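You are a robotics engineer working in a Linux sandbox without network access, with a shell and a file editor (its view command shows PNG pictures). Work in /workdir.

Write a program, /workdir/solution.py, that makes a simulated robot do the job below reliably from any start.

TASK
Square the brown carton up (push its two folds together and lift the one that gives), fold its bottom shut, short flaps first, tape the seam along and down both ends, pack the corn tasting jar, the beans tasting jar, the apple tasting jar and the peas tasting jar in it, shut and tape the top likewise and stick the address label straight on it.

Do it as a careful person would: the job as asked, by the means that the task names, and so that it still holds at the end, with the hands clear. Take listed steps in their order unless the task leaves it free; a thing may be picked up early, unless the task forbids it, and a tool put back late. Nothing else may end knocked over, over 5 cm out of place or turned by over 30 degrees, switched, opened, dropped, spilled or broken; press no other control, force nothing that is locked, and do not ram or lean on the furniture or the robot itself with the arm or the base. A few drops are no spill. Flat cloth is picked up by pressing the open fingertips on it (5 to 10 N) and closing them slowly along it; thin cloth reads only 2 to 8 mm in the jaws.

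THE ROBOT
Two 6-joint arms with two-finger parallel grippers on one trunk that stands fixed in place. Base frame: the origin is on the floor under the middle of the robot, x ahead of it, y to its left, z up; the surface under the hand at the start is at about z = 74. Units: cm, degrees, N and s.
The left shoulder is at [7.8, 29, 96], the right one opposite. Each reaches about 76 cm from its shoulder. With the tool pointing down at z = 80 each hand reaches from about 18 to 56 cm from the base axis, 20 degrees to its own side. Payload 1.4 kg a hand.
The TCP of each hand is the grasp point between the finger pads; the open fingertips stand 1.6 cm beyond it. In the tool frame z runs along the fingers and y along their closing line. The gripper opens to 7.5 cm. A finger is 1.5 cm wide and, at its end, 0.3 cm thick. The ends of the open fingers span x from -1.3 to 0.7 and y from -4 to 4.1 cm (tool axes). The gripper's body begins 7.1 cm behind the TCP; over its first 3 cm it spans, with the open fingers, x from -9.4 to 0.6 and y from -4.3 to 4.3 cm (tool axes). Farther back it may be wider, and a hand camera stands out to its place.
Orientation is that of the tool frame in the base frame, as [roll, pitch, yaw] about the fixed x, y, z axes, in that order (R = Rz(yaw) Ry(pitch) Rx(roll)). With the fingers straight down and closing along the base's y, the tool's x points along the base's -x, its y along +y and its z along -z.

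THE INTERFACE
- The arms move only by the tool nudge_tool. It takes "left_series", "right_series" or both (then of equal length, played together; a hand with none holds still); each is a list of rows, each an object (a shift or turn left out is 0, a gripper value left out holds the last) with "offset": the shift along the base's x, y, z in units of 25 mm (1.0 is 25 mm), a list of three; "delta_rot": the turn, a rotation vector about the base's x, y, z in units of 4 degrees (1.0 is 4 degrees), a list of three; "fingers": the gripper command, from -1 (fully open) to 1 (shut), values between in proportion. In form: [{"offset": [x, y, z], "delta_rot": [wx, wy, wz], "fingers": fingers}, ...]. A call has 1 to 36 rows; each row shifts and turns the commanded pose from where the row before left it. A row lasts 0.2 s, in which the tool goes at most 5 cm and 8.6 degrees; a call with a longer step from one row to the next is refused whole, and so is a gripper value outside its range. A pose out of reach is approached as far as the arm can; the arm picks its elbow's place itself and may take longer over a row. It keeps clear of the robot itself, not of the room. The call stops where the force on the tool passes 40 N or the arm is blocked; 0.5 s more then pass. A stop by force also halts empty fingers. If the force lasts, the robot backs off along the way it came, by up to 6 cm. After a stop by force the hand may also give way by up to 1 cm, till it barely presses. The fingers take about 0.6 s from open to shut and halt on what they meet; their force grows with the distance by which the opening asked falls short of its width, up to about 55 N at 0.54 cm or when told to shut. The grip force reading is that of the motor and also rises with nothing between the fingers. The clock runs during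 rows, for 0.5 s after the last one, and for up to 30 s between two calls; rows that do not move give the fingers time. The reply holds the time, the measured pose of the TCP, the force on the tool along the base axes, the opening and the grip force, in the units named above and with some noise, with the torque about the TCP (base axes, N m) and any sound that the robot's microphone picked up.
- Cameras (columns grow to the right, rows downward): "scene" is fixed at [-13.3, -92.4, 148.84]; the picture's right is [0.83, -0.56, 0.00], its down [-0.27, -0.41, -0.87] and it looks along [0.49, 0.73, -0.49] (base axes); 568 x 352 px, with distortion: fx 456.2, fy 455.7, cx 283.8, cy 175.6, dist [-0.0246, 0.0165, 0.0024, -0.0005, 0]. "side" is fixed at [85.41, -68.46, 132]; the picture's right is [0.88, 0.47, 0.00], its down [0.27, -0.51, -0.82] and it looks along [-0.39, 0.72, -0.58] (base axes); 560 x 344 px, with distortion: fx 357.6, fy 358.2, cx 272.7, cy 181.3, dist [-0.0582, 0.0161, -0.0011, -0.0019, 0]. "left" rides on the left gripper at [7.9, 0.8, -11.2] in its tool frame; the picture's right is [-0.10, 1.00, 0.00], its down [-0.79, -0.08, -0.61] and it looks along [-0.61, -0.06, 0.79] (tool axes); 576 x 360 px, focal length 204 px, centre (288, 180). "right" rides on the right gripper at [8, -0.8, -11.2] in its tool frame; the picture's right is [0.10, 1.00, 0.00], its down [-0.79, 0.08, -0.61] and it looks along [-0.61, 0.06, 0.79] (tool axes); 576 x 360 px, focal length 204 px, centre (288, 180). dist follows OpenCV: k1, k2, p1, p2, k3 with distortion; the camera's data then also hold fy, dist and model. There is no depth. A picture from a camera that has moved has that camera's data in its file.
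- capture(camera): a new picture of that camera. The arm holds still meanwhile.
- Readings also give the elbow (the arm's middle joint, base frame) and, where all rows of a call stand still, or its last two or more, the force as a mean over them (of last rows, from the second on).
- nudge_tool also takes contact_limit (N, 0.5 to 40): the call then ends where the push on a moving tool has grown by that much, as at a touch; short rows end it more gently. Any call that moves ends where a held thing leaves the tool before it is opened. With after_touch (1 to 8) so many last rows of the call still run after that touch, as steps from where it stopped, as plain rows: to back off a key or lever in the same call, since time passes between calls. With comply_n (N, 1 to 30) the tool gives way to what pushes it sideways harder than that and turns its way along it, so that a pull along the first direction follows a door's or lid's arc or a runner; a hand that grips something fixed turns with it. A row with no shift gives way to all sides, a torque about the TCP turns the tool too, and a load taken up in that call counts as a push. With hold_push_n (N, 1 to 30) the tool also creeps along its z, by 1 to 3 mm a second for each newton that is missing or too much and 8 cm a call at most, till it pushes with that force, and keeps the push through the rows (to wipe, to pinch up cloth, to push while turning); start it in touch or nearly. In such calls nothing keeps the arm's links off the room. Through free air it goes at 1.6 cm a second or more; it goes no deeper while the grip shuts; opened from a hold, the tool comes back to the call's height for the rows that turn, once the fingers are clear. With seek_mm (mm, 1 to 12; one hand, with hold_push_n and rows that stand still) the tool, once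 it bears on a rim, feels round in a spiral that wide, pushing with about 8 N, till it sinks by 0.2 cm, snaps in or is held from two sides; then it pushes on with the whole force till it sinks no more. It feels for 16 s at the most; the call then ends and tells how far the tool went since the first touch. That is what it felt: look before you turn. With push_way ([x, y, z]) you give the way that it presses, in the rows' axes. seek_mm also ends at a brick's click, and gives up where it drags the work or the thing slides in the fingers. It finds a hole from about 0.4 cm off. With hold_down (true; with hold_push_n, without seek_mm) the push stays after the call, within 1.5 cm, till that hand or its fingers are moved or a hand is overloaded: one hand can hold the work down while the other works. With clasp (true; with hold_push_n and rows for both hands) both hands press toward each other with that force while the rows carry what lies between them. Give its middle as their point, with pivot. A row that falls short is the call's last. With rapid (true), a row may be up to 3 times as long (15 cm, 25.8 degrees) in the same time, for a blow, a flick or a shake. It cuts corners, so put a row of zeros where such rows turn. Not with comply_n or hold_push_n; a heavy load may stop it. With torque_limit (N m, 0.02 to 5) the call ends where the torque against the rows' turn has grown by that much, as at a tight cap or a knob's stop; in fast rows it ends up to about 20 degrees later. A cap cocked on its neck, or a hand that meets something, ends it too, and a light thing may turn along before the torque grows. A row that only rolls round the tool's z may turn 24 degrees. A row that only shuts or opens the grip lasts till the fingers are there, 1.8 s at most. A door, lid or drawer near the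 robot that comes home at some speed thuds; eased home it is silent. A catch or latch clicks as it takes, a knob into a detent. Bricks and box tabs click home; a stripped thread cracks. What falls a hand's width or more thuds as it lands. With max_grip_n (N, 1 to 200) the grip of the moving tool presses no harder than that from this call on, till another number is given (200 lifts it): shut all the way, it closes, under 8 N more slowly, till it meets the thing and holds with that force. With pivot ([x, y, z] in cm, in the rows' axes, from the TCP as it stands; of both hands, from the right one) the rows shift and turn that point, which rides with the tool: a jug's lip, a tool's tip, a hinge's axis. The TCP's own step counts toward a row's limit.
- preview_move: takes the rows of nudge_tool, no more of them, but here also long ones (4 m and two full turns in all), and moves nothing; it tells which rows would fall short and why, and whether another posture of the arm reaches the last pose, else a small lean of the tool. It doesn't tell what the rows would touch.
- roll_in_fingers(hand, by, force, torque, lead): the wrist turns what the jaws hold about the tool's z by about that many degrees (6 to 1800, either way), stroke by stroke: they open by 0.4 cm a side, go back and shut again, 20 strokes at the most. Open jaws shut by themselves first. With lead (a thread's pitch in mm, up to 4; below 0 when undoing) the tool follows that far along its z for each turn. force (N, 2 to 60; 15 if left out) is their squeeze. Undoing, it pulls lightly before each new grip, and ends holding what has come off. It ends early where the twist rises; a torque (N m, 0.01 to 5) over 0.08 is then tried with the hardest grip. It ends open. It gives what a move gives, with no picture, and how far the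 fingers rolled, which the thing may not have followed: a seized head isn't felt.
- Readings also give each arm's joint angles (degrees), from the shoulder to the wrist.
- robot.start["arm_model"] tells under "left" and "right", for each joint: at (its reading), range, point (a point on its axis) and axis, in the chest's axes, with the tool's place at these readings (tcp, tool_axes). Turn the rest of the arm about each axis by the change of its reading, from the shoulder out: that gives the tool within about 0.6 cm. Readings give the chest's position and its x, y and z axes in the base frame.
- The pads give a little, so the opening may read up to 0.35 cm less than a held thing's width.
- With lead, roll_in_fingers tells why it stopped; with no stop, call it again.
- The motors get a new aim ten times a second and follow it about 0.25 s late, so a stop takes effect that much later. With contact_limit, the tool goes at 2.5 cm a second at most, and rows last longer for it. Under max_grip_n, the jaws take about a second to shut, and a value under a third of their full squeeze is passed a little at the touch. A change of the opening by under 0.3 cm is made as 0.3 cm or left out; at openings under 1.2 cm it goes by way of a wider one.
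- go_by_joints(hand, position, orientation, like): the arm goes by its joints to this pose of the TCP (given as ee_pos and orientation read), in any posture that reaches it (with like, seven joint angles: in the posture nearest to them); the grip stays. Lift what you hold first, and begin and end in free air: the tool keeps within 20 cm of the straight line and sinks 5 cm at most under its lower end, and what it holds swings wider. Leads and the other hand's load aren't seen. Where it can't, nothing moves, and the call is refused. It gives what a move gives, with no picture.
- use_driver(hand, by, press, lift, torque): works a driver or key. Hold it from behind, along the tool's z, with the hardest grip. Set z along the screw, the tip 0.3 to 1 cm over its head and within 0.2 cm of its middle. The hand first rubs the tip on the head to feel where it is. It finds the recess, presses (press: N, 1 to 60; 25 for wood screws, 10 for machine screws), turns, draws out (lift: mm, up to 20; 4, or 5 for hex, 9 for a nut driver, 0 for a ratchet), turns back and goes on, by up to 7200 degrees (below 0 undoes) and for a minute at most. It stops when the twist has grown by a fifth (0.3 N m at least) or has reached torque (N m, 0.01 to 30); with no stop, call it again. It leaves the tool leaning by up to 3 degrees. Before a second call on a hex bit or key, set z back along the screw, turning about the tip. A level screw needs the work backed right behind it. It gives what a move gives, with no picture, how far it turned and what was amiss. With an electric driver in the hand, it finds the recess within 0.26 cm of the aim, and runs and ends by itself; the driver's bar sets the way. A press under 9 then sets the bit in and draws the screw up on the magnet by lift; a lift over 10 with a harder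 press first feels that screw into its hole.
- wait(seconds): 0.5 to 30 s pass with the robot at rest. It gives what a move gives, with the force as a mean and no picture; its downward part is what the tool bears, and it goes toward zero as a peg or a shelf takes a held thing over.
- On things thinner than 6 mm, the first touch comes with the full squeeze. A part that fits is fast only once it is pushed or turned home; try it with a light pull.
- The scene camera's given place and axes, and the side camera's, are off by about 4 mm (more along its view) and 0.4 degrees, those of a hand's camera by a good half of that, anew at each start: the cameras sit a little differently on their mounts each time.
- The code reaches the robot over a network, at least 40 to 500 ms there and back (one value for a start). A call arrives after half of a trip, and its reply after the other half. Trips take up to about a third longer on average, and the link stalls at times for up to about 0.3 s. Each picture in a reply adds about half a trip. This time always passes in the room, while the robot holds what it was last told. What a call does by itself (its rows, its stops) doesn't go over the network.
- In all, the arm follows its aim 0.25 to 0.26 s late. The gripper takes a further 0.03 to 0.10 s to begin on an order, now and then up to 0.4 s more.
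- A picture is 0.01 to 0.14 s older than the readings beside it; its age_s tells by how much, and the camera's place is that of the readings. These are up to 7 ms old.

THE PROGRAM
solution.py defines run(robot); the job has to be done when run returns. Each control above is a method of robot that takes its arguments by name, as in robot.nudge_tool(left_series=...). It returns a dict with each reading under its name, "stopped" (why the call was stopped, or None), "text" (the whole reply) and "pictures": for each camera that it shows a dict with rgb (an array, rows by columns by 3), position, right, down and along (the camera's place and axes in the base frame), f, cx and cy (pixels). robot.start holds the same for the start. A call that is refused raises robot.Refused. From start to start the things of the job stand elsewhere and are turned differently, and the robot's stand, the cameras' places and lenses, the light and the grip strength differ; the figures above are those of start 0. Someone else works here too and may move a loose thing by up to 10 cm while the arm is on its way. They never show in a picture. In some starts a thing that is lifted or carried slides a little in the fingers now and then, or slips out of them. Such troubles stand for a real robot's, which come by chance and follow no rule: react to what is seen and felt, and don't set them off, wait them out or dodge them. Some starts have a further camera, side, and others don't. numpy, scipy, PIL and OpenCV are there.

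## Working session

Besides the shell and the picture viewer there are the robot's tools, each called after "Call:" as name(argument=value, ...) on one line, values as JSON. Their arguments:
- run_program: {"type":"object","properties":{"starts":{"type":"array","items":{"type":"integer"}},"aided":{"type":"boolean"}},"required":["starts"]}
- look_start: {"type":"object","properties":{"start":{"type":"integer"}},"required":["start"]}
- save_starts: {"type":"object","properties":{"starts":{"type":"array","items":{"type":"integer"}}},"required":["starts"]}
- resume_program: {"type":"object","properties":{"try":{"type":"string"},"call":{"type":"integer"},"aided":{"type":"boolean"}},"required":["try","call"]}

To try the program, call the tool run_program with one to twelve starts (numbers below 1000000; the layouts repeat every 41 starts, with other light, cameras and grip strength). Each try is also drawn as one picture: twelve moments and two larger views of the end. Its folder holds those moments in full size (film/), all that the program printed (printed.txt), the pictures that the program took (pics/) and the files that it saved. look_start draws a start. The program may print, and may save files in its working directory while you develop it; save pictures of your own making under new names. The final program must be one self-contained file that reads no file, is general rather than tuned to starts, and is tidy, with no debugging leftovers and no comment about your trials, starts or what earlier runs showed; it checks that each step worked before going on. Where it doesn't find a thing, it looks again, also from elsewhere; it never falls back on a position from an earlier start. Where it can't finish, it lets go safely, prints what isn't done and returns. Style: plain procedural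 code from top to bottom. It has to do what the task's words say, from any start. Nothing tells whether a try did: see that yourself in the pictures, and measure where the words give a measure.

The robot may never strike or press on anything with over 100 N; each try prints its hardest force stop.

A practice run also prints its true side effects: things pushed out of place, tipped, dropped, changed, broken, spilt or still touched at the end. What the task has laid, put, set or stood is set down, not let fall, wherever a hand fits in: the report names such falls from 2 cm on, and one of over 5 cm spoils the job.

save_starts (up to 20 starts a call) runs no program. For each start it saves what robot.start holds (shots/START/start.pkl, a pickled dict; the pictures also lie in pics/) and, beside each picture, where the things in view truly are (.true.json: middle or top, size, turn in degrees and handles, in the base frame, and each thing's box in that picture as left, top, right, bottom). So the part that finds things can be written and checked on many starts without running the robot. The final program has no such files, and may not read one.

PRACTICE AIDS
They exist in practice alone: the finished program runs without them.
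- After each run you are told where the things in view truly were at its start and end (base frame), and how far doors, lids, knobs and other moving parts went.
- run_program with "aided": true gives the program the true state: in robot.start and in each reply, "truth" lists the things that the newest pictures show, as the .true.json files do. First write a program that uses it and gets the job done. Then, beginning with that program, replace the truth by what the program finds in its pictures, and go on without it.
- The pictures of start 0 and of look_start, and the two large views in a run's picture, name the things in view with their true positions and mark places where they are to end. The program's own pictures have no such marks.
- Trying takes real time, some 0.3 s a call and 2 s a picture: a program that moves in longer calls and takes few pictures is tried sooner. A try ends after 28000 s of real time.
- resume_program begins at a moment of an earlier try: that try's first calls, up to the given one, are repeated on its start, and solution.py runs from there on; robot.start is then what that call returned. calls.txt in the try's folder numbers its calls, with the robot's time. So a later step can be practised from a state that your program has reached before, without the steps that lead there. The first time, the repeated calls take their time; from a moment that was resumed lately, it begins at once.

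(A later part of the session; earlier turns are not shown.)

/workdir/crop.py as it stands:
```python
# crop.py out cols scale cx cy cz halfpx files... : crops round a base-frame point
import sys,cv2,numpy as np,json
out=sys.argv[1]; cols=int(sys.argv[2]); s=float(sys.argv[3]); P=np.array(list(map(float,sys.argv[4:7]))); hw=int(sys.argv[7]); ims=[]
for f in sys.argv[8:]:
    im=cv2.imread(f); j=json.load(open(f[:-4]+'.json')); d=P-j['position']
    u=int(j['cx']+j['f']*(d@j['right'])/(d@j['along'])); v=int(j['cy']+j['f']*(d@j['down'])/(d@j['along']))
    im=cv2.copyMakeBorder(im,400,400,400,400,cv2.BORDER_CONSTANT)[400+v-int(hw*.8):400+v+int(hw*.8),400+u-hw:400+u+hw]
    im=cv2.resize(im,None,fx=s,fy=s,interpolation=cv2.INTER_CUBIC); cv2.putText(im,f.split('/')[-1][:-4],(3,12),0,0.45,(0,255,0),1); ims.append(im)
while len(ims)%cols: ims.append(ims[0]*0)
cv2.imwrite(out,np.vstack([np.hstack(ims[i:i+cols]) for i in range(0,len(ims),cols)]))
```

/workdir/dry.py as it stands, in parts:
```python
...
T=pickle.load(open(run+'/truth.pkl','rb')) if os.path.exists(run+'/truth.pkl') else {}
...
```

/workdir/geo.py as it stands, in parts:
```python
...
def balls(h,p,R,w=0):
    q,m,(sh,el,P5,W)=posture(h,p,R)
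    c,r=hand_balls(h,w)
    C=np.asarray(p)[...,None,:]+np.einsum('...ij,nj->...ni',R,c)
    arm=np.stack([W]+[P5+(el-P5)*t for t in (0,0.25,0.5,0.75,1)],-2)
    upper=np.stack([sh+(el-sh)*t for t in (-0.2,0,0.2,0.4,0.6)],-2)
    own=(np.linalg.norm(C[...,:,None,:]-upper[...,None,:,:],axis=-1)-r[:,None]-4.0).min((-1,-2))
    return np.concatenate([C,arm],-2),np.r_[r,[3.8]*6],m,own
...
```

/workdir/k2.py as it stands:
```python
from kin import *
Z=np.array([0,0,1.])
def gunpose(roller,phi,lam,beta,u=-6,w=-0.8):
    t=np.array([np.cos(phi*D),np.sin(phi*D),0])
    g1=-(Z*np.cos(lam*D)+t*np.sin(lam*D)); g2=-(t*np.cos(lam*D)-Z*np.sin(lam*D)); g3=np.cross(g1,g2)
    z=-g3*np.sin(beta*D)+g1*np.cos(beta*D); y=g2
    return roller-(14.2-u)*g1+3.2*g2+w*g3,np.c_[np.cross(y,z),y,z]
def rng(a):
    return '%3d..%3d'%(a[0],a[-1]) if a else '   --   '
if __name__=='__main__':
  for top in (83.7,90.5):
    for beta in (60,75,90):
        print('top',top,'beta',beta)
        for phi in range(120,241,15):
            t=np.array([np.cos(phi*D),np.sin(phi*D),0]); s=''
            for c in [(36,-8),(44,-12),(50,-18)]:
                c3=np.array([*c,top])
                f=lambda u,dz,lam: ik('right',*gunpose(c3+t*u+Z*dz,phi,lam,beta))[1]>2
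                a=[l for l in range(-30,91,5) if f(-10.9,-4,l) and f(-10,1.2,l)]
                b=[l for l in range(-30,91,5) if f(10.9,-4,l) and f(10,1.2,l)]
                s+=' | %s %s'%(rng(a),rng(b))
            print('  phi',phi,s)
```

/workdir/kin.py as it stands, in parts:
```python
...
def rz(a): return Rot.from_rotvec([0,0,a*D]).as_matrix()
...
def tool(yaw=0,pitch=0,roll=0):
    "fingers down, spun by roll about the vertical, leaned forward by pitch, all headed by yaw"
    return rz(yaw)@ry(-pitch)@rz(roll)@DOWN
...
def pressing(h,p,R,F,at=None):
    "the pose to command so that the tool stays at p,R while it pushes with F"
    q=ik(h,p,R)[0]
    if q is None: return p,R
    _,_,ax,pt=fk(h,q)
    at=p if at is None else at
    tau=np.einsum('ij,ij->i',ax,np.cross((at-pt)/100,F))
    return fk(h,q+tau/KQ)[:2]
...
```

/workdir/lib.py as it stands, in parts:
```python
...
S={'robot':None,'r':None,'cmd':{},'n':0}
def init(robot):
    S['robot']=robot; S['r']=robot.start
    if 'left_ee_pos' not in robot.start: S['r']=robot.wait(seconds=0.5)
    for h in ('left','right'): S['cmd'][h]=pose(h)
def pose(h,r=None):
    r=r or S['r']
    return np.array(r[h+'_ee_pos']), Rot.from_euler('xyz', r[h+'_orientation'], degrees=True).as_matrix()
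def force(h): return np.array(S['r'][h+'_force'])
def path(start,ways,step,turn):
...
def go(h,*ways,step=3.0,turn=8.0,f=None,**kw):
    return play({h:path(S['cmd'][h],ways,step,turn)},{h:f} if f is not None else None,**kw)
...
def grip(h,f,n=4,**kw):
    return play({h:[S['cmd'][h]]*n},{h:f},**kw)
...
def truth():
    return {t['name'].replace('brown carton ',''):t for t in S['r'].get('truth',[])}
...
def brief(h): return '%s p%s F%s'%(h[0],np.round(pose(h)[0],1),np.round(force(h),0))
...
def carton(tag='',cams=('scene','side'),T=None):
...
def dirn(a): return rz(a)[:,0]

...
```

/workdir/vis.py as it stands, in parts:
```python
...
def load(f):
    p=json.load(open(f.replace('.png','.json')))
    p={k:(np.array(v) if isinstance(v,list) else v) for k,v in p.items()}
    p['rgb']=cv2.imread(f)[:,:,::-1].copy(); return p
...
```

View /workdir/tmp/a.png

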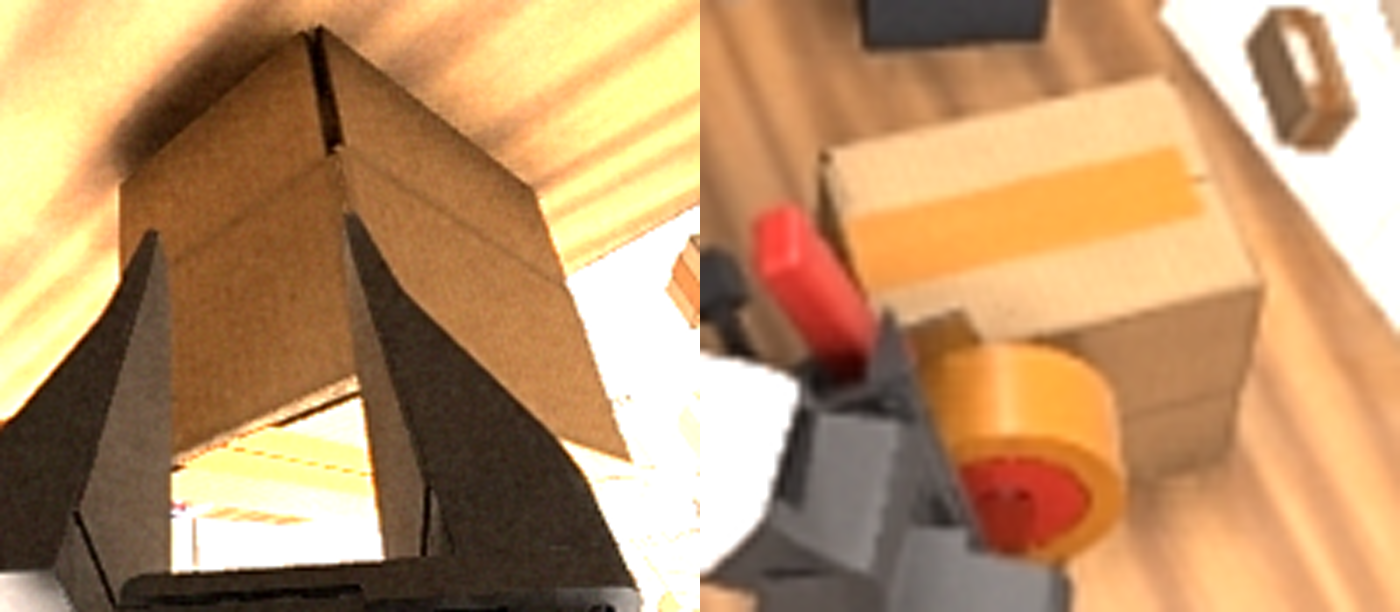

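```bash
cd /workdir && cat runs/038_start13/solution.py && cat >> lib.py <<'E'
def heard(w):
    return sum(l.count(w) for l in S['r']['text'].split('\n') if l.startswith('heard'))
E
cat > tape.py <<'E'
from lib import *
from k2 import gunpose
def tape(O,yaw,top,leave,hold,dy=0.0,depth=4.2,lam0=16):
    "O middle, yaw: azimuth of the far end"
    f=dirn(yaw); side=np.cross(Z,f); phi=yaw+180; C=np.array([O[0],O[1],top])+dy*side
    p0,R0=gunpose(np.zeros(3),phi,0,60); arm=R0.T@(-p0); mass=R0.T@(Z*10+f*5-p0)
    def roller():
        p,R=pose('right'); d=p+R@arm-C; return np.array([d@f,d@side,d[2]])
    off=np.zeros(3)
    def G(s,z,lam,H=0,V=0):
        r=C+(s+off[0])*f+off[1]*side+(z+off[2])*Z; p,R=gunpose(r,phi,lam,60)
        return pressing('right',*pressing('right',p,R,4.3*Z,at=p+R@mass),H*f+V*Z,at=r)
    tq=lambda: np.array(S['r']['right_wrist_torque'])@side
    def log(t): print(t,roller().round(1),'tq %.2f'%tq(),'F',force('right').round(),'L',force('left').round(),'rip',heard('rip'),'snap',heard('snap'))
    go('right',G(13.5,-depth,lam0),step=1,turn=3); go('right',G(13,-depth,lam0),step=0.3)
    off+=np.array([13,0,-depth])-roller(); off[0]=0; print('off',off)
    go('right',G(12.5,-depth,lam0),step=0.3); t0=tq(); log('free')
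    H=0
    go('right',G(11.1,-depth,lam0),step=0.3); log('at')
    for k in range(8):
        got=(t0-tq())/0.205
        if got>5: break
        H-=np.clip(5.6-got,1,2.5); go('right',G(11.1,-depth,lam0,H),step=0.3,turn=1); log('H%.1f'%H)
    go('right',G(11.1,-1,lam0,H,1.5),step=0.3); log('up'); wall=roller()[0]; z=-1
    for k in range(10):
        z+=0.4; go('right',G(11.1,z,lam0,H,1.5),step=0.4); log('z%.1f'%z)
        if wall-roller()[0]>0.3: break
    r=roller(); d=min(wall-r[0],1.2); level=r[2]-np.sqrt(1.44-(1.2-d)**2); print('level',level,'wall',wall)
    off[2]+=level; off[0]=0.0
    s=r[0]
    go('right',G(s-0.6,1.2,lam0+2,-2,-5),G(7.5,1.2,22,-1.5,-8),step=0.3,turn=1.5); log('over')
    go('right',G(6,1.2,25,-1.5,-8),step=0.4,turn=2); log('top')
    leave()
    go('right',G(-5,1.2,47,-1.5,-8),step=0.4,turn=2); log('top')
    hold(); s=-5
    go('right',G(-7,1.2,48,-1.5,-7),step=0.4,turn=2); log('top'); s=-7; z0=roller()[2]
    for k in range(10):
        s-=0.5; go('right',G(s,1.2,48,-1.5,-7),step=0.5); log('s%.1f'%s)
        if z0-roller()[2]>0.4: break
    e=roller()[0]
    go('right',G(e,-0.5,48,3,-2),step=0.3,turn=1.5); log('round'); H=3
    e=roller()[0]
    go('right',G(e,-1.0,48,7,-2),step=0.3,turn=1.5); log('wall')
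    go('right',G(e,-3.0,48,7,-2),step=0.3,turn=1.5); log('down')
    go('right',G(e,-5.0,48,7,-2),step=0.3,turn=1.5); log('down')
    for lam in range(45,26,-3):
        go('right',G(e,-5.0,lam,6,-2),step=0.4,turn=1.5); log('lam%d'%lam)
        if heard('snap'): break
    go('right',G(e,-5.0,lam),G(e-2.5,-5,lam),G(e-2.5,4,lam),step=0.8,turn=2); log('off')
E
cat > solution.py <<'E'
import sys; sys.path.insert(0,'/workdir')
from lib import *
from tape import tape
def run(robot):
    init(robot)
    O=np.array([47.5,-11.5,85.4]); top=90.1
    R=tool(-30,40); p=np.array([O[0]-1.5,O[1],top+1.4])
    def press(p,R,F): go('left',pressing('left',p,R,-F*Z),step=0.4,turn=1.5)
    q,Rq=pose('left'); S['cmd']['left']=pressing('left',q,Rq,-8*Z)
    go('left',pressing('left',p,R,-11*Z),step=0.5,turn=2); print(brief('left')); grip('left',-1,4); press(p,R,20); print(brief('left')); carton('held')
    def leave():
        go('left',(p,R),step=0.6,turn=2); go('left',(p+Z*4,R),([44,8,99],tool(-55,45)),step=2)
    def hold():
        O2=carton('mid')[0]; R2=tool(-60,40); p2=np.array([O2[0]+4,O2[1]+2,top+1.4]); S['hold']=(p2,R2)
        go('left',(p2+Z*4,R2),step=2); go('left',(p2,R2),step=0.6); press(p2,R2,17); print(brief('left'))
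    tape(O,0,top,leave,hold,dy=1.0)
    p2,R2=S['hold']; go('left',(p2,R2),step=0.6,turn=2); go('left',(p2+Z*4,R2),([40,10,99],tool(-45,45)),step=2)
    carton('end')
E
python dry.py 039 235
```

```text
import sys; sys.path.insert(0,'/workdir')
from lib import *
import geo, itertools
def run(robot):
    init(robot)
    def now(tag):
        O,a,b,c=carton(tag); return np.array([O[0],O[1],85.35]),az(-a)
    O,yaw=now('free')
    pp=lambda t,r=4.8,e=0: geo.pinch_pose(O,yaw,3,t,35,-1,e,r)
    go('right',pp(-5,10,-4),f=-0.5); go('right',pp(-12),step=1.5); grip('right',1,6,max_grip_n=30); now('pinched')
    go('right',*[pp(t) for t in np.arange(-10,46,5.)],step=1,turn=4); now('F')
    go('right',*[pp(t) for t in np.arange(40,19,-5.)],step=1,turn=4); grip('right',0.3,4); go('right',pp(20,10,-4),pp(-10,10,-4),([42,-28,99],None)); O,yaw=now('rel')
    K={'left':1,'right':3}; R={'left':tool(-60,50,60),'right':tool(75,50,-60)}
    def P(h,t,r=5.4,F=0):
        o=geo.flap_frame(O,yaw,K[h])[1]
        return pressing(h,geo.on_flap(O,yaw,K[h],t,r)-1.45*R[h][:,2],R[h],-F*np.cos(t*D)*o)
    jgo(left=[(P('left',-5)[0]+np.array([-1,4,2]),R['left'])],right=[(P('right',-5)[0]+np.array([0,-4,2]),R['right'])],f={'left':1,'right':1})
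    both([P('left',5)],[P('right',5)],step=1.5)
    for t0,t1 in ((5,35),(35,60),(60,90)):
        both(*[[P(h,t,F=4.5*min(1,t/35)) for t in np.arange(t0+5,t1+1,5.)] for h in K],step=0.7); print(force('left'),force('right'),end=' '); now('t%d'%t1)
    go('left',*[P('left',t) for t in np.arange(85,19,-5.)],step=1.5); O,yaw=now('left up')
    ax=dirn(yaw); Rh=tool(-35,45); C=O-6.8*ax+4.55*Z; u=Rh[:,1]*np.sign(Rh[1,1]); lat=np.cross(Z,ax)
    def Q(t): return C+6.9*lat+5.3*(np.cos(t*D)*Z-np.sin(t*D)*lat)+0.45*(np.cos(t*D)*lat+np.sin(t*D)*Z)-2.1*u-1.45*Rh[:,2],Rh
    go('left',(Q(25)[0]+2*Z,Rh),f=0)
    for t0,t1 in ((25,60),(60,90),(90,95)):
        go('left',*[Q(t) for t in np.arange(t0+5,t1+1,5.)],step=0.5); print(force('left'),force('right'),end=' '); now('h%d'%t1)
    go('right',(P('right',90)[0]+np.array([0,-2,4]),None),([42,-28,99],None)); print(force('left')); now('held'); cap('left')
dry: (16, "RuntimeError('reach right row 1/2 [ 52.97  -9.67 110.19] q [  4.17  49.46  37.22  89.85  24.34 110.11]')")
```

```bash
cd /workdir && sed -i "s/if got>5: break/if got>5 or H<-8: break/; s/lam0=16/lam0=19/; s/depth=4.2/depth=3.6/" tape.py && python dry.py 039 235
```

```text
dry: (16, "LinAlgError('SVD did not converge')")/workdir/tape.py:28: RuntimeWarning: invalid value encountered in sqrt
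  r=roller(); d=min(wall-r[0],1.2); level=r[2]-np.sqrt(1.44-(1.2-d)**2); print('level',level,'wall',wall)
numpy/linalg/_linalg.py:2431: RuntimeWarning: invalid value encountered in det
  r = _umath_linalg.det(a, signature=signature)
```

```bash
cd /workdir && sed -i "s/d=min(wall-r\[0\],1.2)/d=np.clip(wall-r[0],0,1.2)/" tape.py && python dry.py 039 235
```

```text
dry: ok
```

Call:
resume_program(try="039_start13", call=235, aided=true)

```text
start 13: the program crashed; ended at 350 s after 24 calls; force stops 0; side effects: gift back bottom is still touched; gift front bottom is still touched; gift gun is still touched; picture: runs/049_start13/film.png
truly, at the start (base frame, cm): brown carton middle [32.4, 1.0, 74.2], turned -92.0 degrees; corn tasting jar middle [22.3, 36.4, 77.9], turned -96.0 degrees; brown carton inside top [28.4, 1.1, 81.1], turned -92.0 degrees; beans tasting jar middle [21.3, 27.4, 77.9], turned -96.0 degrees; apple tasting jar middle [30.9, 35.4, 77.9], turned -96.0 degrees; peas tasting jar middle [29.9, 26.5, 77.9], turned -96.0 degrees; address label middle [45.7, 21.6, 81.5], turned -101.0 degrees; brown carton left bottom flap middle [24.9, 4.0, 74.8], turned to 0.0 degrees (shut 90.0, open 0.0); brown carton left wall middle [32.5, 3.7, 74.8], turned to 2.0 degrees (shut 90.0, open 0.0); brown carton front bottom flap middle [24.4, 1.3, 74.2], turned to 0.0 degrees (shut 90.0, open 0.0); brown carton left top flap middle [40.1, 3.4, 74.8], turned to 0.0 degrees (shut 90.0, open 0.0); brown carton back bottom flap middle [23.9, -12.2, 75.0], turned to 0.0 degrees (shut 90.0, open 0.0); brown carton back wall middle [31.9, -12.5, 75.0], turned to 178.0 degrees (shut 90.0, open 0.0); brown carton front top flap middle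 [40.4, 0.7, 74.2], turned to 0.0 degrees (shut 90.0, open 0.0); tasting jar board middle [26.1, 31.4, 74.4], turned -96.0 degrees; brown carton back top flap middle [39.9, -12.8, 75.0], turned to 0.0 degrees (shut 90.0, open 0.0)
truly, at the end (base frame, cm): brown carton middle [49.7, -4.7, 85.4], turned -180.0 degrees; corn tasting jar middle [22.3, 36.4, 77.9], turned -96.0 degrees; brown carton inside top [49.8, -11.6, 89.4], turned -180.0 degrees; beans tasting jar middle [21.3, 27.4, 77.9], turned -96.0 degrees; apple tasting jar middle [30.9, 35.4, 77.9], turned -96.0 degrees; peas tasting jar middle [29.9, 26.5, 77.9], turned -96.0 degrees; address label middle [45.7, 21.6, 81.5], turned -101.0 degrees; brown carton right bottom flap middle [43.2, -11.8, 89.4], turned to 92.8 degrees (shut 90.0, open 0.0); brown carton back bottom flap middle [49.1, -15.1, 89.9], turned to 90.4 degrees (shut 90.0, open 0.0); brown carton front bottom flap middle [49.8, -8.1, 89.9], turned to 90.5 degrees (shut 90.0, open 0.0); brown carton right wall middle [39.8, -11.7, 85.4], turned to 87.1 degrees (shut 90.0, open 0.0); red tape gun middle [53.6, -11.0, 106.3], turned 7.0 degrees; brown carton back wall middle [49.2, -18.6, 85.4], turned to 92.9 degrees (shut 90.0, open 0.0); brown carton left bottom flap middle [55.7, -11.4, 89.4], turned to 93.5 degrees (shut 90.0, open 0.0); brown carton right top flap middle [39.8, -11.7, 77.8], turned to -0.0 degrees (shut 90.0, open 0.0); brown carton left wall middle [59.1, -11.6, 85.4], turned to 87.1 degrees (shut 90.0, open 0.0)
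truly, parts that move: brown carton left bottom flap turns from 90 (shut) to 0 (open) degrees: 0 at the start, 0 to 93.5 on the way, 93.5 at the end; brown carton left wall turns from 90 (shut) to 0 (open) degrees: 2 at the start, 2 to 87.1 on the way, 87.1 at the end; brown carton front bottom flap turns from 90 (shut) to 0 (open) degrees: 0 at the start, 0 to 90.5 on the way, 90.5 at the end; brown carton left top flap turns from 90 (shut) to 0 (open) degrees: 0 at the start, 0 to 0 on the way, 0 at the end; brown carton back bottom flap turns from 90 (shut) to 0 (open) degrees: 0 at the start, 0 to 90.4 on the way, 90.4 at the end; brown carton back wall turns from 90 (shut) to 0 (open) degrees: 178 at the start, 92.9 to 178 on the way, 92.9 at the end; brown carton front top flap turns from 90 (shut) to 0 (open) degrees: 0 at the start, 0 to 0 on the way, 0 at the end; brown carton back top flap turns from 90 (shut) to 0 (open) degrees: 0 at the start, 0 to 3.6 on the way, 3.6 at the end
p 0
z-0.6 [13.   0.1 -0.3] tq -0.95 F [ 4.  0. -5.] L [-8. -1. 24.] rip 0 snap 0
z-0.2 [12.9  0.1  0.1] tq -0.87 F [ 5. -1. -4.] L [-7.  1. 24.] rip 0 snap 0
  NOTE 339.8 ['heard: rip']
z0.2 [12.4  0.6  0.9] tq -0.80 F [ 3. -0. -1.] L [-7.  0. 23.] rip 1 snap 0
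level -0.11385486526783617 wall 13.027496697739402
  NOTE 344.6 ['heard: rip']
over [9.1 0.3 1.4] tq -0.46 F [ 1. -1.  4.] L [-8. -1. 25.] rip 1 snap 0
  NOTE 346.4 ['right hand out of reach, approached as far as the arm can: row 6 (row 6: the arm would meet the other arm; short by 0.4 cm and 0.0 degrees)']
top [7.9 0.5 1.4] tq -0.29 F [7. 0. 5.] L [-8.  0. 25.] rip 0 snap 0
  NOTE 347.2 ['left hand out of reach, approached as far as the arm can: row 1 (row 1: the arm would meet the other arm; short by 0.5 cm and 1.0 degrees)']
  NOTE 348.1 ['left hand out of reach, approached as far as the arm can: row 1 (row 1: the arm would meet the other arm; short by 2.0 cm and 0.0 degrees)']
  NOTE 348.9 ['right hand out of reach, approached as far as the arm can: row 1 (row 1: the arm would meet the other arm; short by 0.4 cm and 0.0 degrees)']
  NOTE 349.7 ['right hand out of reach, approached as far as the arm can: row 1 (row 1: the arm would meet the other arm; short by 0.4 cm and 0.0 degrees)']
top [7.9 0.5 1.4] tq -0.33 F [ 5. -0.  4.] L [-8.  0. 24.] rip 0 snap 0
mid O [ 49.5 -11.6  85.4] a [-1.   -0.01 -0.  ] c [ 0.  0. -1.] sh 87 B: l94 r93 f90 b90 T: r0
Traceback (most recent call last):
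  File "solution.py", line 16, in run
    tape(O,0,top,leave,hold,dy=1.0)
    ~~~~^^^^^^^^^^^^^^^^^^^^^^^^^^^
  File "/workdir/tape.py", line 35, in tape
    hold(); s=-5
    ~~~~^^
  File "solution.py", line 15, in hold
    go('left',(p2+Z*4,R2),step=2); go('left',(p2,R2),step=0.6); press(p2,R2,17); print(brief('left'))
    ~~^^^^^^^^^^^^^^^^^^^^^^^^^^^
  File "/workdir/lib.py", line 65, in go
    return play({h:path(S['cmd'][h],ways,step,turn)},{h:f} if f is not None else None,**kw)
  File "/workdir/lib.py", line 30, in play
    k=int(np.argmin(m)); raise RuntimeError('reach %s row %d/%d %s q %s'%(h,k,len(v),v[k][0],ik(h,*v[k])[0]))
                         ^^^^^^^^^^^^^^^^^^^^^^^^^^^^^^^^^^^^^^^^^^^^^^^^^^^^^^^^^^^^^^^^^^^^^^^^^^^^^^^^^^^^
RuntimeError: reach left row 10/11 [53.46 -9.65 95.5 ] q None
```

```bash
cd /workdir && head -16 runs/049_start13/printed.txt | cut -c1-200; python -c "
import cv2
im=cv2.imread('runs/049_start13/film.png'); print(im.shape)"; P=runs/049_start13/pics; F=($(ls $P/*.png | tail -4)); python crop.py tmp/a.png 4 2.0 50 -11 95 100 ${F[@]}
```

```text
l p[ 44.4 -12.1  91.5] F[-10.   3.  18.]
l p[ 44.7 -12.1  91. ] F[-8. -1. 25.]
held O [ 49.5 -11.7  85.4] a [-1.   -0.01 -0.  ] c [ 0.  0. -1.] sh 87 B: l94 r93 f90 b89 T: r0
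off [ 0.   -0.6  -1.02]
free [14.1  0.2 -3.4] tq 0.06 F [ 3.  0. -3.] L [-7.  0. 24.] rip 0 snap 0
at [14.   0.1 -2.9] tq -0.26 F [ 6.  0. -3.] L [-7.  1. 25.] rip 0 snap 0
H-2.5 [13.7  0.1 -2.9] tq -0.54 F [ 0.  1. -5.] L [-8.  0. 25.] rip 0 snap 0
H-5.0 [13.4  0.1 -2.9] tq -0.82 F [ 9. -1. -1.] L [-7. -0. 23.] rip 0 snap 0
H-6.3 [13.2  0.1 -3. ] tq -0.98 F [ 5.  0. -4.] L [-7.  1. 24.] rip 0 snap 0
  NOTE 336.8 ['heard: rip']
up [13.   0.  -0.7] tq -0.90 F [ 8. -0. -3.] L [-7.  0. 24.] rip 1 snap 0
z-0.6 [13.   0.1 -0.3] tq -0.95 F [ 4.  0. -5.] L [-8. -1. 24.] rip 0 snap 0
z-0.2 [12.9  0.1  0.1] tq -0.87 F [ 5. -1. -4.] L [-7.  1. 24.] rip 0 snap 0
  NOTE 339.8 ['heard: rip']
z0.2 [12.4  0.6  0.9] tq -0.80 F [ 3. -0. -1.] L [-7.  0. 23.] rip 1 snap 0
level -0.11385486526783617 wall 13.027496697739402
(1000, 1280, 3)
```

View /workdir/tmp/a.png

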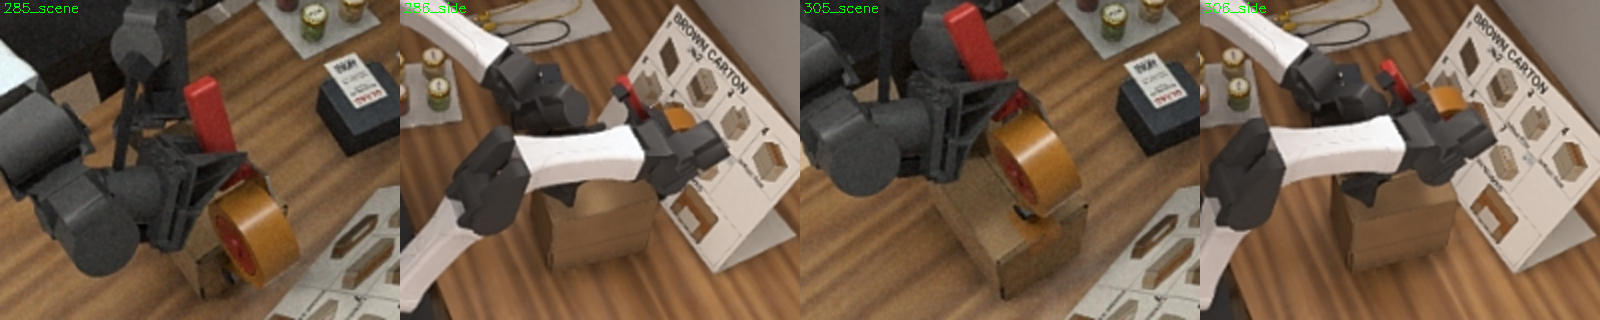

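```bash
cd /workdir && cat > tmp/c.py <<'E'
import sys,glob,pickle; sys.path.insert(0,'/workdir')
from lib import *
import geo
for run,t0,t1 in (('049',343,350),('043',338,344),('046',379,386),('040',335,348)):
    for e in pickle.load(open(glob.glob('runs/%s*/log.pkl'%run)[0],'rb')):
        r=e['r']
        if t0<r['clock']<t1:
            B={h:geo.balls(h,*pose(h,r),r[h+'_grip_width']) for h in('left','right')}
            d=np.linalg.norm(B['left'][0][:,None]-B['right'][0],axis=-1)-B['left'][1][:,None]-B['right'][1]
            i,j=np.unravel_index(d.argmin(),d.shape)
            print(run,r['clock'],round(d.min(),1),i,j,B['left'][0][i].round(),B['right'][0][j].round(),r['stopped'] and r['stopped'][:30])
E
python tmp/c.py
```

```text
049 344.6 1.5 34 9 [ 42. -12. 110.] [ 48. -14. 112.] None
049 346.4 0.1 34 9 [ 42. -12. 110.] [ 47. -14. 112.] None
049 347.2 0.1 34 9 [ 42. -12. 110.] [ 47. -14. 112.] None
049 348.1 0.1 34 9 [ 42. -12. 110.] [ 47. -14. 112.] None
049 348.9 0.1 34 9 [ 42. -12. 110.] [ 47. -14. 112.] None
049 349.7 0.1 34 9 [ 42. -12. 110.] [ 47. -14. 112.] None
043 339.5 1.5 28 1 [ 40.  -8. 103.] [ 43.  -9. 106.] None
043 342.0 0.6 28 1 [ 40.  -8. 103.] [ 41. -10. 105.] None
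043 343.0 0.6 28 1 [ 40.  -8. 103.] [ 41. -10. 105.] None
046 379.7 9.6 30 0 [ 42.  -5. 107.] [ 30. -11. 105.] None
046 382.5 7.7 30 0 [ 42.  -5. 107.] [ 32. -10. 106.] None
046 385.2 6.3 30 0 [ 43.  -4. 107.] [ 34. -10. 107.] None
040 336.8 6.4 34 9 [ 34.  -9. 110.] [ 44. -14. 113.] None
040 338.6 4.6 34 9 [ 34.  -9. 110.] [ 41. -14. 113.] None
040 340.3 3.0 34 3 [ 34.  -9. 110.] [ 41. -11. 111.] None
040 342.4 3.5 34 3 [ 34.  -9. 110.] [ 41. -11. 113.] None
040 344.1 4.2 34 3 [ 34.  -9. 110.] [ 41. -11. 115.] None
```

```bash
cd /workdir && cat tr.py; cat > tmp/l2.py <<'E'
import sys; sys.path.insert(0,'/workdir')
from tr import truth
from lib import *
def rect(c,yaw,a,b):
    u=dirn(yaw)[:2]; v=dirn(yaw+90)[:2]; t=np.linspace(-1,1,15)
    return np.array([c[:2]+u*a*i+v*b*j for i in t for j in t if abs(i)==1 or abs(j)==1])
def dist(P,c,yaw,a,b):
    d=(P-c[:2])@rz(yaw)[:2,:2]; e=np.abs(d)-[a,b]; return (np.linalg.norm(np.maximum(e,0),axis=1)+np.minimum(e.max(1),0)).min()
for s in range(40):
    T=truth(s); b=T.get('tasting jar board'); l=T.get('address label'); g=T.get('red tape gun'); i=T.get('brown carton inside')
    fy=i['yaw']; C=np.array(i['top'])+4*dirn(fy+90)+6.75*dirn(fy)
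    ob=[]
    if b: ob.append((np.array(b['centre']),b['yaw'],9,8.5))
    if l: ob.append((np.array(l['centre'])+5*dirn(l['yaw']+90),l['yaw'],6,9))
    best=None
    for a in range(30,-20,-1):
        c=np.array([6,-30,0])+41*dirn(a); P=rect(c,a-26,9.9,7.1)
        if min(dist(P,*o) for o in ob)>3: best=(a,c[:2].round().astype(int).tolist(),g and round(dist(P,np.array(g['centre']),g['yaw'],15.4,6.3))); break
    f=lambda t:t and '%d,%d,%d'%(*t['centre'][:2],t['yaw'])
    print(s,'B',f(b),'L',f(l),'G',f(g),'F %d,%d,%d'%(*C[:2],fy),'W',best)
E
python tmp/l2.py
```

```text
import json,glob,pickle,numpy as np
def truth(i):
    T={}
    for f in glob.glob(f'shots/{i}/pics/*.true.json'):
        for t in json.load(open(f))['things']: T[t['name']]=t
    return T
if __name__=='__main__':
    names=set()
    for i in range(40):
        T=truth(i); names|=set(T)
        d=pickle.load(open(f'shots/{i}/start.pkl','rb'))
        g=lambda n:(T[n].get('centre'),T[n].get('yaw')) if n in T else None
        lw=T.get('brown carton left wall'); bw=T.get('brown carton back wall')
        print(i,'in',T['brown carton inside']['top'],T['brown carton inside']['yaw'],T['brown carton inside']['size'],'lab',g('address label'),'board',g('tasting jar board'),[g(n) for n in T if 'tape' in n], d['left_ee_pos'],d['right_ee_pos'],d['chest position'][2],list(d['pictures'])[3:])
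    print(names)Traceback (most recent call last):
  File "/workdir/tmp/l2.py", line 10, in <module>
    T=truth(s); b=T.get('tasting jar board'); l=T.get('address label'); g=T.get('red tape gun'); i=T.get('brown carton inside')
TypeError: truth() takes 0 positional arguments but 1 was given
```

```bash
cd /workdir && sed -i 's/^from tr import truth//; s/^from lib import \*/from lib import *\nfrom tr import truth/' tmp/l2.py && python tmp/l2.py
```

```text
0 B 44,13,75 L 60,15,-85 G None F 54,-19,-87 W (30, [42, -10], None)
1 B 36,15,-171 L 52,4,-99 G None F 39,-33,-58 W (26, [43, -12], None)
2 B 42,23,-170 L 57,15,-86 G None F 45,-11,-93 W (30, [42, -10], None)
3 B 33,10,91 L 49,12,-108 G None F 37,-22,-67 W (30, [42, -10], None)
4 B 39,31,13 L 55,15,-82 G 44,-42,17 F 49,-15,-89 W (30, [42, -10], 17)
5 B 47,10,-102 L 63,8,-93 G None F 52,-23,-101 W (28, [42, -11], None)
6 B 31,19,11 L 46,16,-91 G None F 31,-8,-128 W (30, [42, -10], None)
7 B 39,17,-91 L 56,12,-79 G None F 42,-14,-77 W (30, [42, -10], None)
8 B 36,23,125 L 53,15,-88 G None F 50,-17,-66 W (30, [42, -10], None)
9 B 36,25,-100 L 51,14,-93 G None F 36,-15,-117 W (30, [42, -10], None)
10 B 42,20,179 L 56,12,-97 G None F 44,-17,-142 W (30, [42, -10], None)
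11 B 32,20,-95 L 51,8,-113 G None F 38,-18,-53 W (30, [42, -10], None)
12 B 35,18,90 L 49,17,-91 G None F 46,-20,-100 W (30, [42, -10], None)
13 B 26,31,-96 L 45,21,-101 G None F 32,-5,-92 W (30, [42, -10], None)
14 B 33,20,-88 L 48,13,-113 G None F 42,-22,-87 W (30, [42, -10], None)
15 B 31,19,82 L 47,18,-91 G None F 43,-19,-58 W (30, [42, -10], None)
16 B 37,19,63 L 55,8,-78 G 38,-44,-15 F 35,-16,-132 W (30, [42, -10], 18)
17 B 33,17,86 L 51,8,-75 G None F 41,-29,-74 W (30, [42, -10], None)
18 B 37,12,-180 L 53,8,-100 G None F 36,-24,-101 W (30, [42, -10], None)
19 B 31,12,7 L 47,0,-83 G None F 37,-31,-99 W (17, [45, -18], None)
20 B 49,8,-99 L 64,4,-81 G None F 51,-25,-60 W (26, [43, -12], None)
21 B 39,0,-99 L 54,2,-86 G None F 44,-30,-123 W (14, [46, -20], None)
22 B 33,14,-94 L 47,14,-87 G None F 46,-14,-80 W (30, [42, -10], None)
23 B 39,17,-83 L 55,11,-114 G None F 47,-23,-77 W (30, [42, -10], None)
24 B 40,12,-175 L 57,14,-74 G None F 49,-17,-49 W (30, [42, -10], None)
25 B 39,15,-169 L 57,15,-68 G None F 51,-17,-67 W (30, [42, -10], None)
26 B 40,24,-171 L 56,23,-101 G None F 45,-13,-117 W (30, [42, -10], None)
27 B 35,20,-180 L 52,11,-105 G None F 42,-19,-109 W (30, [42, -10], None)
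28 B 37,18,168 L 53,6,-121 G None F 40,-21,-103 W (27, [43, -11], None)
29 B 36,15,106 L 51,10,-97 G None F 36,-16,-95 W (30, [42, -10], None)
30 B 27,18,-82 L 43,17,-99 G None F 39,-15,-40 W (30, [42, -10], None)
31 B 44,20,25 L 60,13,-90 G None F 48,-12,-115 W (30, [42, -10], None)
32 B 41,17,-1 L 58,13,-95 G None F 39,-14,-97 W (30, [42, -10], None)
33 B 36,22,-76 L 53,23,-69 G None F 44,-5,-119 W (30, [42, -10], None)
34 B 42,3,-101 L 58,5,-110 G None F 49,-29,-17 W (19, [45, -17], None)
35 B 42,21,84 L 57,9,-97 G None F 52,-21,-70 W (30, [42, -10], None)
36 B 41,29,8 L 58,23,-69 G None F 52,-7,15 W (30, [42, -10], None)
37 B 46,3,85 L 62,5,-99 G None F 48,-26,-106 W (19, [45, -17], None)
38 B 36,8,108 L 54,13,-83 G None F 46,-19,-81 W (25, [43, -13], None)
39 B 26,26,16 L 47,18,-60 G None F 42,-12,-41 W (30, [42, -10], None)
```

```bash
cd /workdir && cat > solution.py <<'E'
import sys; sys.path.insert(0,'/workdir')
from lib import *
from tape import tape
def run(robot):
    init(robot)
    O=np.array([47.5,-11.5,85.4]); top=90.1
    R=tool(-42,52); p=np.array([O[0]-4,O[1],top+0.4])-1.45*R[:,2]
    def press(p,R,F): go('left',pressing('left',p,R,-F*Z),step=0.4,turn=1.5)
    q,Rq=pose('left'); S['cmd']['left']=pressing('left',q,Rq,-8*Z)
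    go('left',pressing('left',p,R,-5*Z),step=0.5,turn=2); print(brief('left')); grip('left',-1,4); press(p,R,14); print(brief('left')); O=carton('held')[0]
    def leave():
        go('left',(p,R),step=0.6,turn=2); go('left',(p+Z*2,R),([40,8,96],tool(-55,50)),step=2)
    def hold():
        O2=carton('mid')[0]; R2=tool(-65,55); p2=np.array([O2[0]+3,O2[1]+3,top+0.4])-1.45*R2[:,2]; S['hold']=(p2,R2)
        go('left',(p2+Z*3,R2),step=2); go('left',(p2,R2),step=0.6); press(p2,R2,13); print(brief('left'))
    tape(O,0,top,leave,hold,dy=1.0)
    p2,R2=S['hold']; go('left',(p2,R2),step=0.6,turn=2); go('left',(p2+Z*3,R2),([40,10,99],tool(-45,45)),step=2)
    carton('end')
E
sed -i "s/; log('over')/; log('over')/; /go('right',G(6,1.2,25/d" tape.py; python dry.py 039 235
```

```text
dry: ok
```

Call:
resume_program(try="039_start13", call=235, aided=true)

```text
start 13: the program ran to its end; ended at 408 s after 55 calls; force stops 0; side effects: gift gun is still touched; picture: runs/050_start13/film.png
truly, at the start (base frame, cm): brown carton middle [32.4, 1.0, 74.2], turned -92.0 degrees; corn tasting jar middle [22.3, 36.4, 77.9], turned -96.0 degrees; brown carton inside top [28.4, 1.1, 81.1], turned -92.0 degrees; beans tasting jar middle [21.3, 27.4, 77.9], turned -96.0 degrees; apple tasting jar middle [30.9, 35.4, 77.9], turned -96.0 degrees; peas tasting jar middle [29.9, 26.5, 77.9], turned -96.0 degrees; address label middle [45.7, 21.6, 81.5], turned -101.0 degrees; brown carton left bottom flap middle [24.9, 4.0, 74.8], turned to 0.0 degrees (shut 90.0, open 0.0); brown carton left wall middle [32.5, 3.7, 74.8], turned to 2.0 degrees (shut 90.0, open 0.0); brown carton front bottom flap middle [24.4, 1.3, 74.2], turned to 0.0 degrees (shut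 90.0, open 0.0); brown carton left top flap middle [40.1, 3.4, 74.8], turned to 0.0 degrees (shut 90.0, open 0.0); brown carton back bottom flap middle [23.9, -12.2, 75.0], turned to 0.0 degrees (shut 90.0, open 0.0); brown carton back wall middle [31.9, -12.5, 75.0], turned to 178.0 degrees (shut 90.0, open 0.0); brown carton front top flap middle [40.4, 0.7, 74.2], turned to 0.0 degrees (shut 90.0, open 0.0); tasting jar board middle [26.1, 31.4, 74.4], turned -96.0 degrees; brown carton back top flap middle [39.9, -12.8, 75.0], turned to 0.0 degrees (shut 90.0, open 0.0)
truly, at the end (base frame, cm): brown carton middle [25.8, -5.7, 85.4], turned -179.0 degrees; corn tasting jar middle [22.3, 36.4, 77.9], turned -96.0 degrees; brown carton inside top [26.0, -12.7, 89.4], turned -179.0 degrees; beans tasting jar middle [21.3, 27.4, 77.9], turned -96.0 degrees; apple tasting jar middle [30.9, 35.4, 77.9], turned -96.0 degrees; peas tasting jar middle [29.9, 26.5, 77.9], turned -96.0 degrees; address label middle [45.7, 21.6, 81.5], turned -101.0 degrees; red tape gun middle [35.7, -11.1, 108.2], turned 3.0 degrees; brown carton left bottom flap middle [32.2, -12.5, 89.4], turned to 93.5 degrees (shut 90.0, open 0.0); brown carton front bottom flap middle [25.9, -9.2, 89.9], turned to 90.6 degrees (shut 90.0, open 0.0); brown carton back bottom flap middle [26.0, -16.2, 89.9], turned to 90.4 degrees (shut 90.0, open 0.0); label feeder middle [49.0, 21.0, 77.7], turned -101.0 degrees; brown carton right bottom flap middle [19.7, -12.8, 89.4], turned to 93.2 degrees (shut 90.0, open 0.0); brown carton left wall middle [35.7, -12.5, 85.4], turned to 89.7 degrees (shut 90.0, open 0.0); brown carton back wall middle [26.1, -19.6, 85.4], turned to 90.3 degrees (shut 90.0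, open 0.0); brown carton front top flap middle [25.8, -5.7, 77.4], turned to -0.4 degrees (shut 90.0, open 0.0)
truly, parts that move: brown carton left bottom flap turns from 90 (shut) to 0 (open) degrees: 0 at the start, 0 to 95.9 on the way, 93.5 at the end; brown carton left wall turns from 90 (shut) to 0 (open) degrees: 2 at the start, 2 to 90.2 on the way, 89.7 at the end; brown carton front bottom flap turns from 90 (shut) to 0 (open) degrees: 0 at the start, 0 to 90.8 on the way, 90.6 at the end; brown carton left top flap turns from 90 (shut) to 0 (open) degrees: 0 at the start, -0.5 to 0 on the way, -0.5 at the end; brown carton back bottom flap turns from 90 (shut) to 0 (open) degrees: 0 at the start, 0 to 90.6 on the way, 90.4 at the end; brown carton back wall turns from 90 (shut) to 0 (open) degrees: 178 at the start, 89.8 to 178 on the way, 90.3 at the end; brown carton front top flap turns from 90 (shut) to 0 (open) degrees: 0 at the start, -0.5 to 1 on the way, -0.4 at the end; brown carton back top flap turns from 90 (shut) to 0 (open) degrees: 0 at the start, 0 to 3.6 on the way, 3.6 at the end
 L [-0.  1. 12.] rip 0 snap 0
z-0.2 [10.   0.6 -0.3] tq -0.66 F [ 2.  1. -6.] L [ 0.  1. 13.] rip 0 snap 0
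z0.2 [10.   0.6  0.1] tq -0.64 F [ 0.  0. -4.] L [ 0. -0. 12.] rip 0 snap 0
  NOTE 341.4 ['heard: rip']
z0.6 [9.3 1.2 1. ] tq -0.52 F [ 2.  0. -2.] L [-0. -0. 12.] rip 1 snap 0
level -0.10742699827522517 wall 9.996767979160715
over [ 9.3 -0.1  0.9] tq -0.56 F [ 5. -0.  2.] L [-0. -0. 13.] rip 0 snap 0
  NOTE 357.8 ['heard: snap']
top [-7.7 -0.8 -2.9] tq 0.18 F [ 2.  0. -3.] L [ 2. -0.  0.] rip 0 snap 0
mid O [ 27.3 -11.9  85.4] a [-0.99 -0.15  0.  ] c [-0. -0. -1.] sh 90 B: l93 r92 f89 b90 T: l0
l p[29.4 -8.3 91.4] F[-1. -0. 11.]
top [-8.2 -0.9 -1.8] tq 0.01 F [ 3. -2. -2.] L [-1.  2. 11.] rip 0 snap 0
s-7.5 [-8.2 -1.2 -1.6] tq -0.11 F [ 3.  1. -4.] L [-0. -0. 12.] rip 0 snap 0
s-8.0 [-8.3 -1.4 -1.4] tq -0.25 F [ 6. -1. -4.] L [-2.  2. 11.] rip 0 snap 0
s-8.5 [-8.3 -1.8 -1.2] tq -0.21 F [ 5. -2. -2.] L [-1.  2. 11.] rip 0 snap 0
s-9.0 [-8.5 -2.  -1.2] tq -0.36 F [ 8. -2. -4.] L [-3.  2. 13.] rip 0 snap 0
s-9.5 [-8.8 -2.2 -1.1] tq -0.32 F [ 9. -3. -4.] L [-2.  3. 12.] rip 0 snap 0
s-10.0 [-9.2 -2.4 -1.2] tq -0.40 F [ 8. -3. -4.] L [-3.  2. 12.] rip 0 snap 0
s-10.5 [-9.3 -2.6 -1.1] tq -0.32 F [ 9. -3. -4.] L [-4.  3. 12.] rip 0 snap 0
s-11.0 [-9.7 -2.9 -1. ] tq -0.40 F [11. -4. -5.] L [-5.  3. 13.] rip 0 snap 0
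s-11.5 [-9.7 -3.1 -0.8] tq -0.43 F [10. -5. -3.] L [-4.  4. 12.] rip 0 snap 0
s-12.0 [-10.   -3.3  -0.8] tq -0.45 F [12. -5. -3.] L [-5.  4. 13.] rip 0 snap 0
round [-7.5 -1.9 -0.1] tq 0.39 F [  1. -11.   1.] L [-1. 10. 14.] rip 0 snap 0
wall [-4.3 -1.3  1. ] tq 0.33 F [-2.  1. -4.] L [-1.  2. 13.] rip 0 snap 0
down [-3.3 -0.3  1.5] tq 0.38 F [-1. -3.  6.] L [ 0.  3. 12.] rip 0 snap 0
down [-2.4  0.6  2. ] tq 0.42 F [ 1. -8. 12.] L [-0.  8. 11.] rip 0 snap 0
lam45 [-3.2  1.2  0.6] tq 0.42 F [-2. -9. 10.] L [ 2.  8. 13.] rip 0 snap 0
lam42 [-4.   1.3 -0.7] tq 0.42 F [-3. -6.  7.] L [ 3.  6. 11.] rip 0 snap 0
lam39 [-3.9 -0.8 -3.4] tq 0.32 F [ 1.  0. -3.] L [-0.  1. 11.] rip 0 snap 0
lam36 [-3.5 -1.1 -3.6] tq 0.30 F [-1. -0. -4.] L [-0.  1. 12.] rip 0 snap 0
lam33 [-3.2 -1.1 -3.6] tq 0.25 F [-1.  1. -4.] L [ 0.  0. 11.] rip 0 snap 0
lam30 [-3.1 -1.1 -3.8] tq 0.25 F [-1. -0. -5.] L [-0.  0. 11.] rip 0 snap 0
lam27 [-2.8 -1.2 -3.8] tq 0.26 F [-1.  1. -4.] L [-0.  1. 12.] rip 0 snap 0
off [-9.1 -0.1  3.7] tq 0.20 F [ 0. -0. -6.] L [ 1.  1. 12.] rip 0 snap 0
end O [ 26.  -12.7  85.4] a [-1.   -0.02  0.  ] c [-0.  0. -1.] sh 90 B: l94 r93 f91 b90 T: f0
```

```bash
cd /workdir && R=$(ls -d runs/* | tail -1); head -12 $R/printed.txt | cut -c1-150; P=$R/pics; F=($(ls $P/*.png | tail -4)); python crop.py tmp/a.png 4 2.5 47 -11 88 80 ${F[@]}; tail -8 $R/calls.txt | tr '\n' ';'
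```

```text
l p[ 42.8 -11.1  92.1] F[0. 0. 6.]
l p[ 42.7 -11.2  91.4] F[ 0. -0. 13.]
held O [ 47.5 -11.4  85.4] a [-1.   -0.01 -0.  ] c [ 0.  0. -1.] sh 87 B: l94 r93 f89 b90 T: r0
off [ 0.   -0.69 -1.09]
free [13.3  0.  -3.8] tq 0.20 F [ 4. -1. -3.] L [-0.  1. 12.] rip 0 snap 0
at [12.1  0.  -3.7] tq 0.17 F [ 4. -0. -4.] L [ 0.  0. 13.] rip 0 snap 0
H-2.5 [11.9  0.2 -3.5] tq -0.21 F [-2.  0. -5.] L [-1.  0. 12.] rip 0 snap 0
H-5.0 [11.1  0.3 -3.6] tq -0.40 F [ 0.  0. -4.] L [-1.  0. 12.] rip 0 snap 0
  NOTE 333.3 ['heard: rip']
H-7.5 [10.8  0.4 -3.7] tq -0.75 F [ 4.  1. -5.] L [-0.  1. 12.] rip 1 snap 0
H-8.5 [ 9.9  0.5 -4. ] tq -0.76 F [ 2.  1. -5.] L [-1.  1. 12.] rip 0 snap 0
  NOTE 337.3 ['heard: rip, rip']
283 394.7 s nudge_tool;284 395.9 s nudge_tool;285 397.1 s nudge_tool;286 401.9 s nudge_tool;287 404.2 s nudge_tool;288 407.4 s nudge_tool;289 407.5 s capture;290 407.6 s capture;
```

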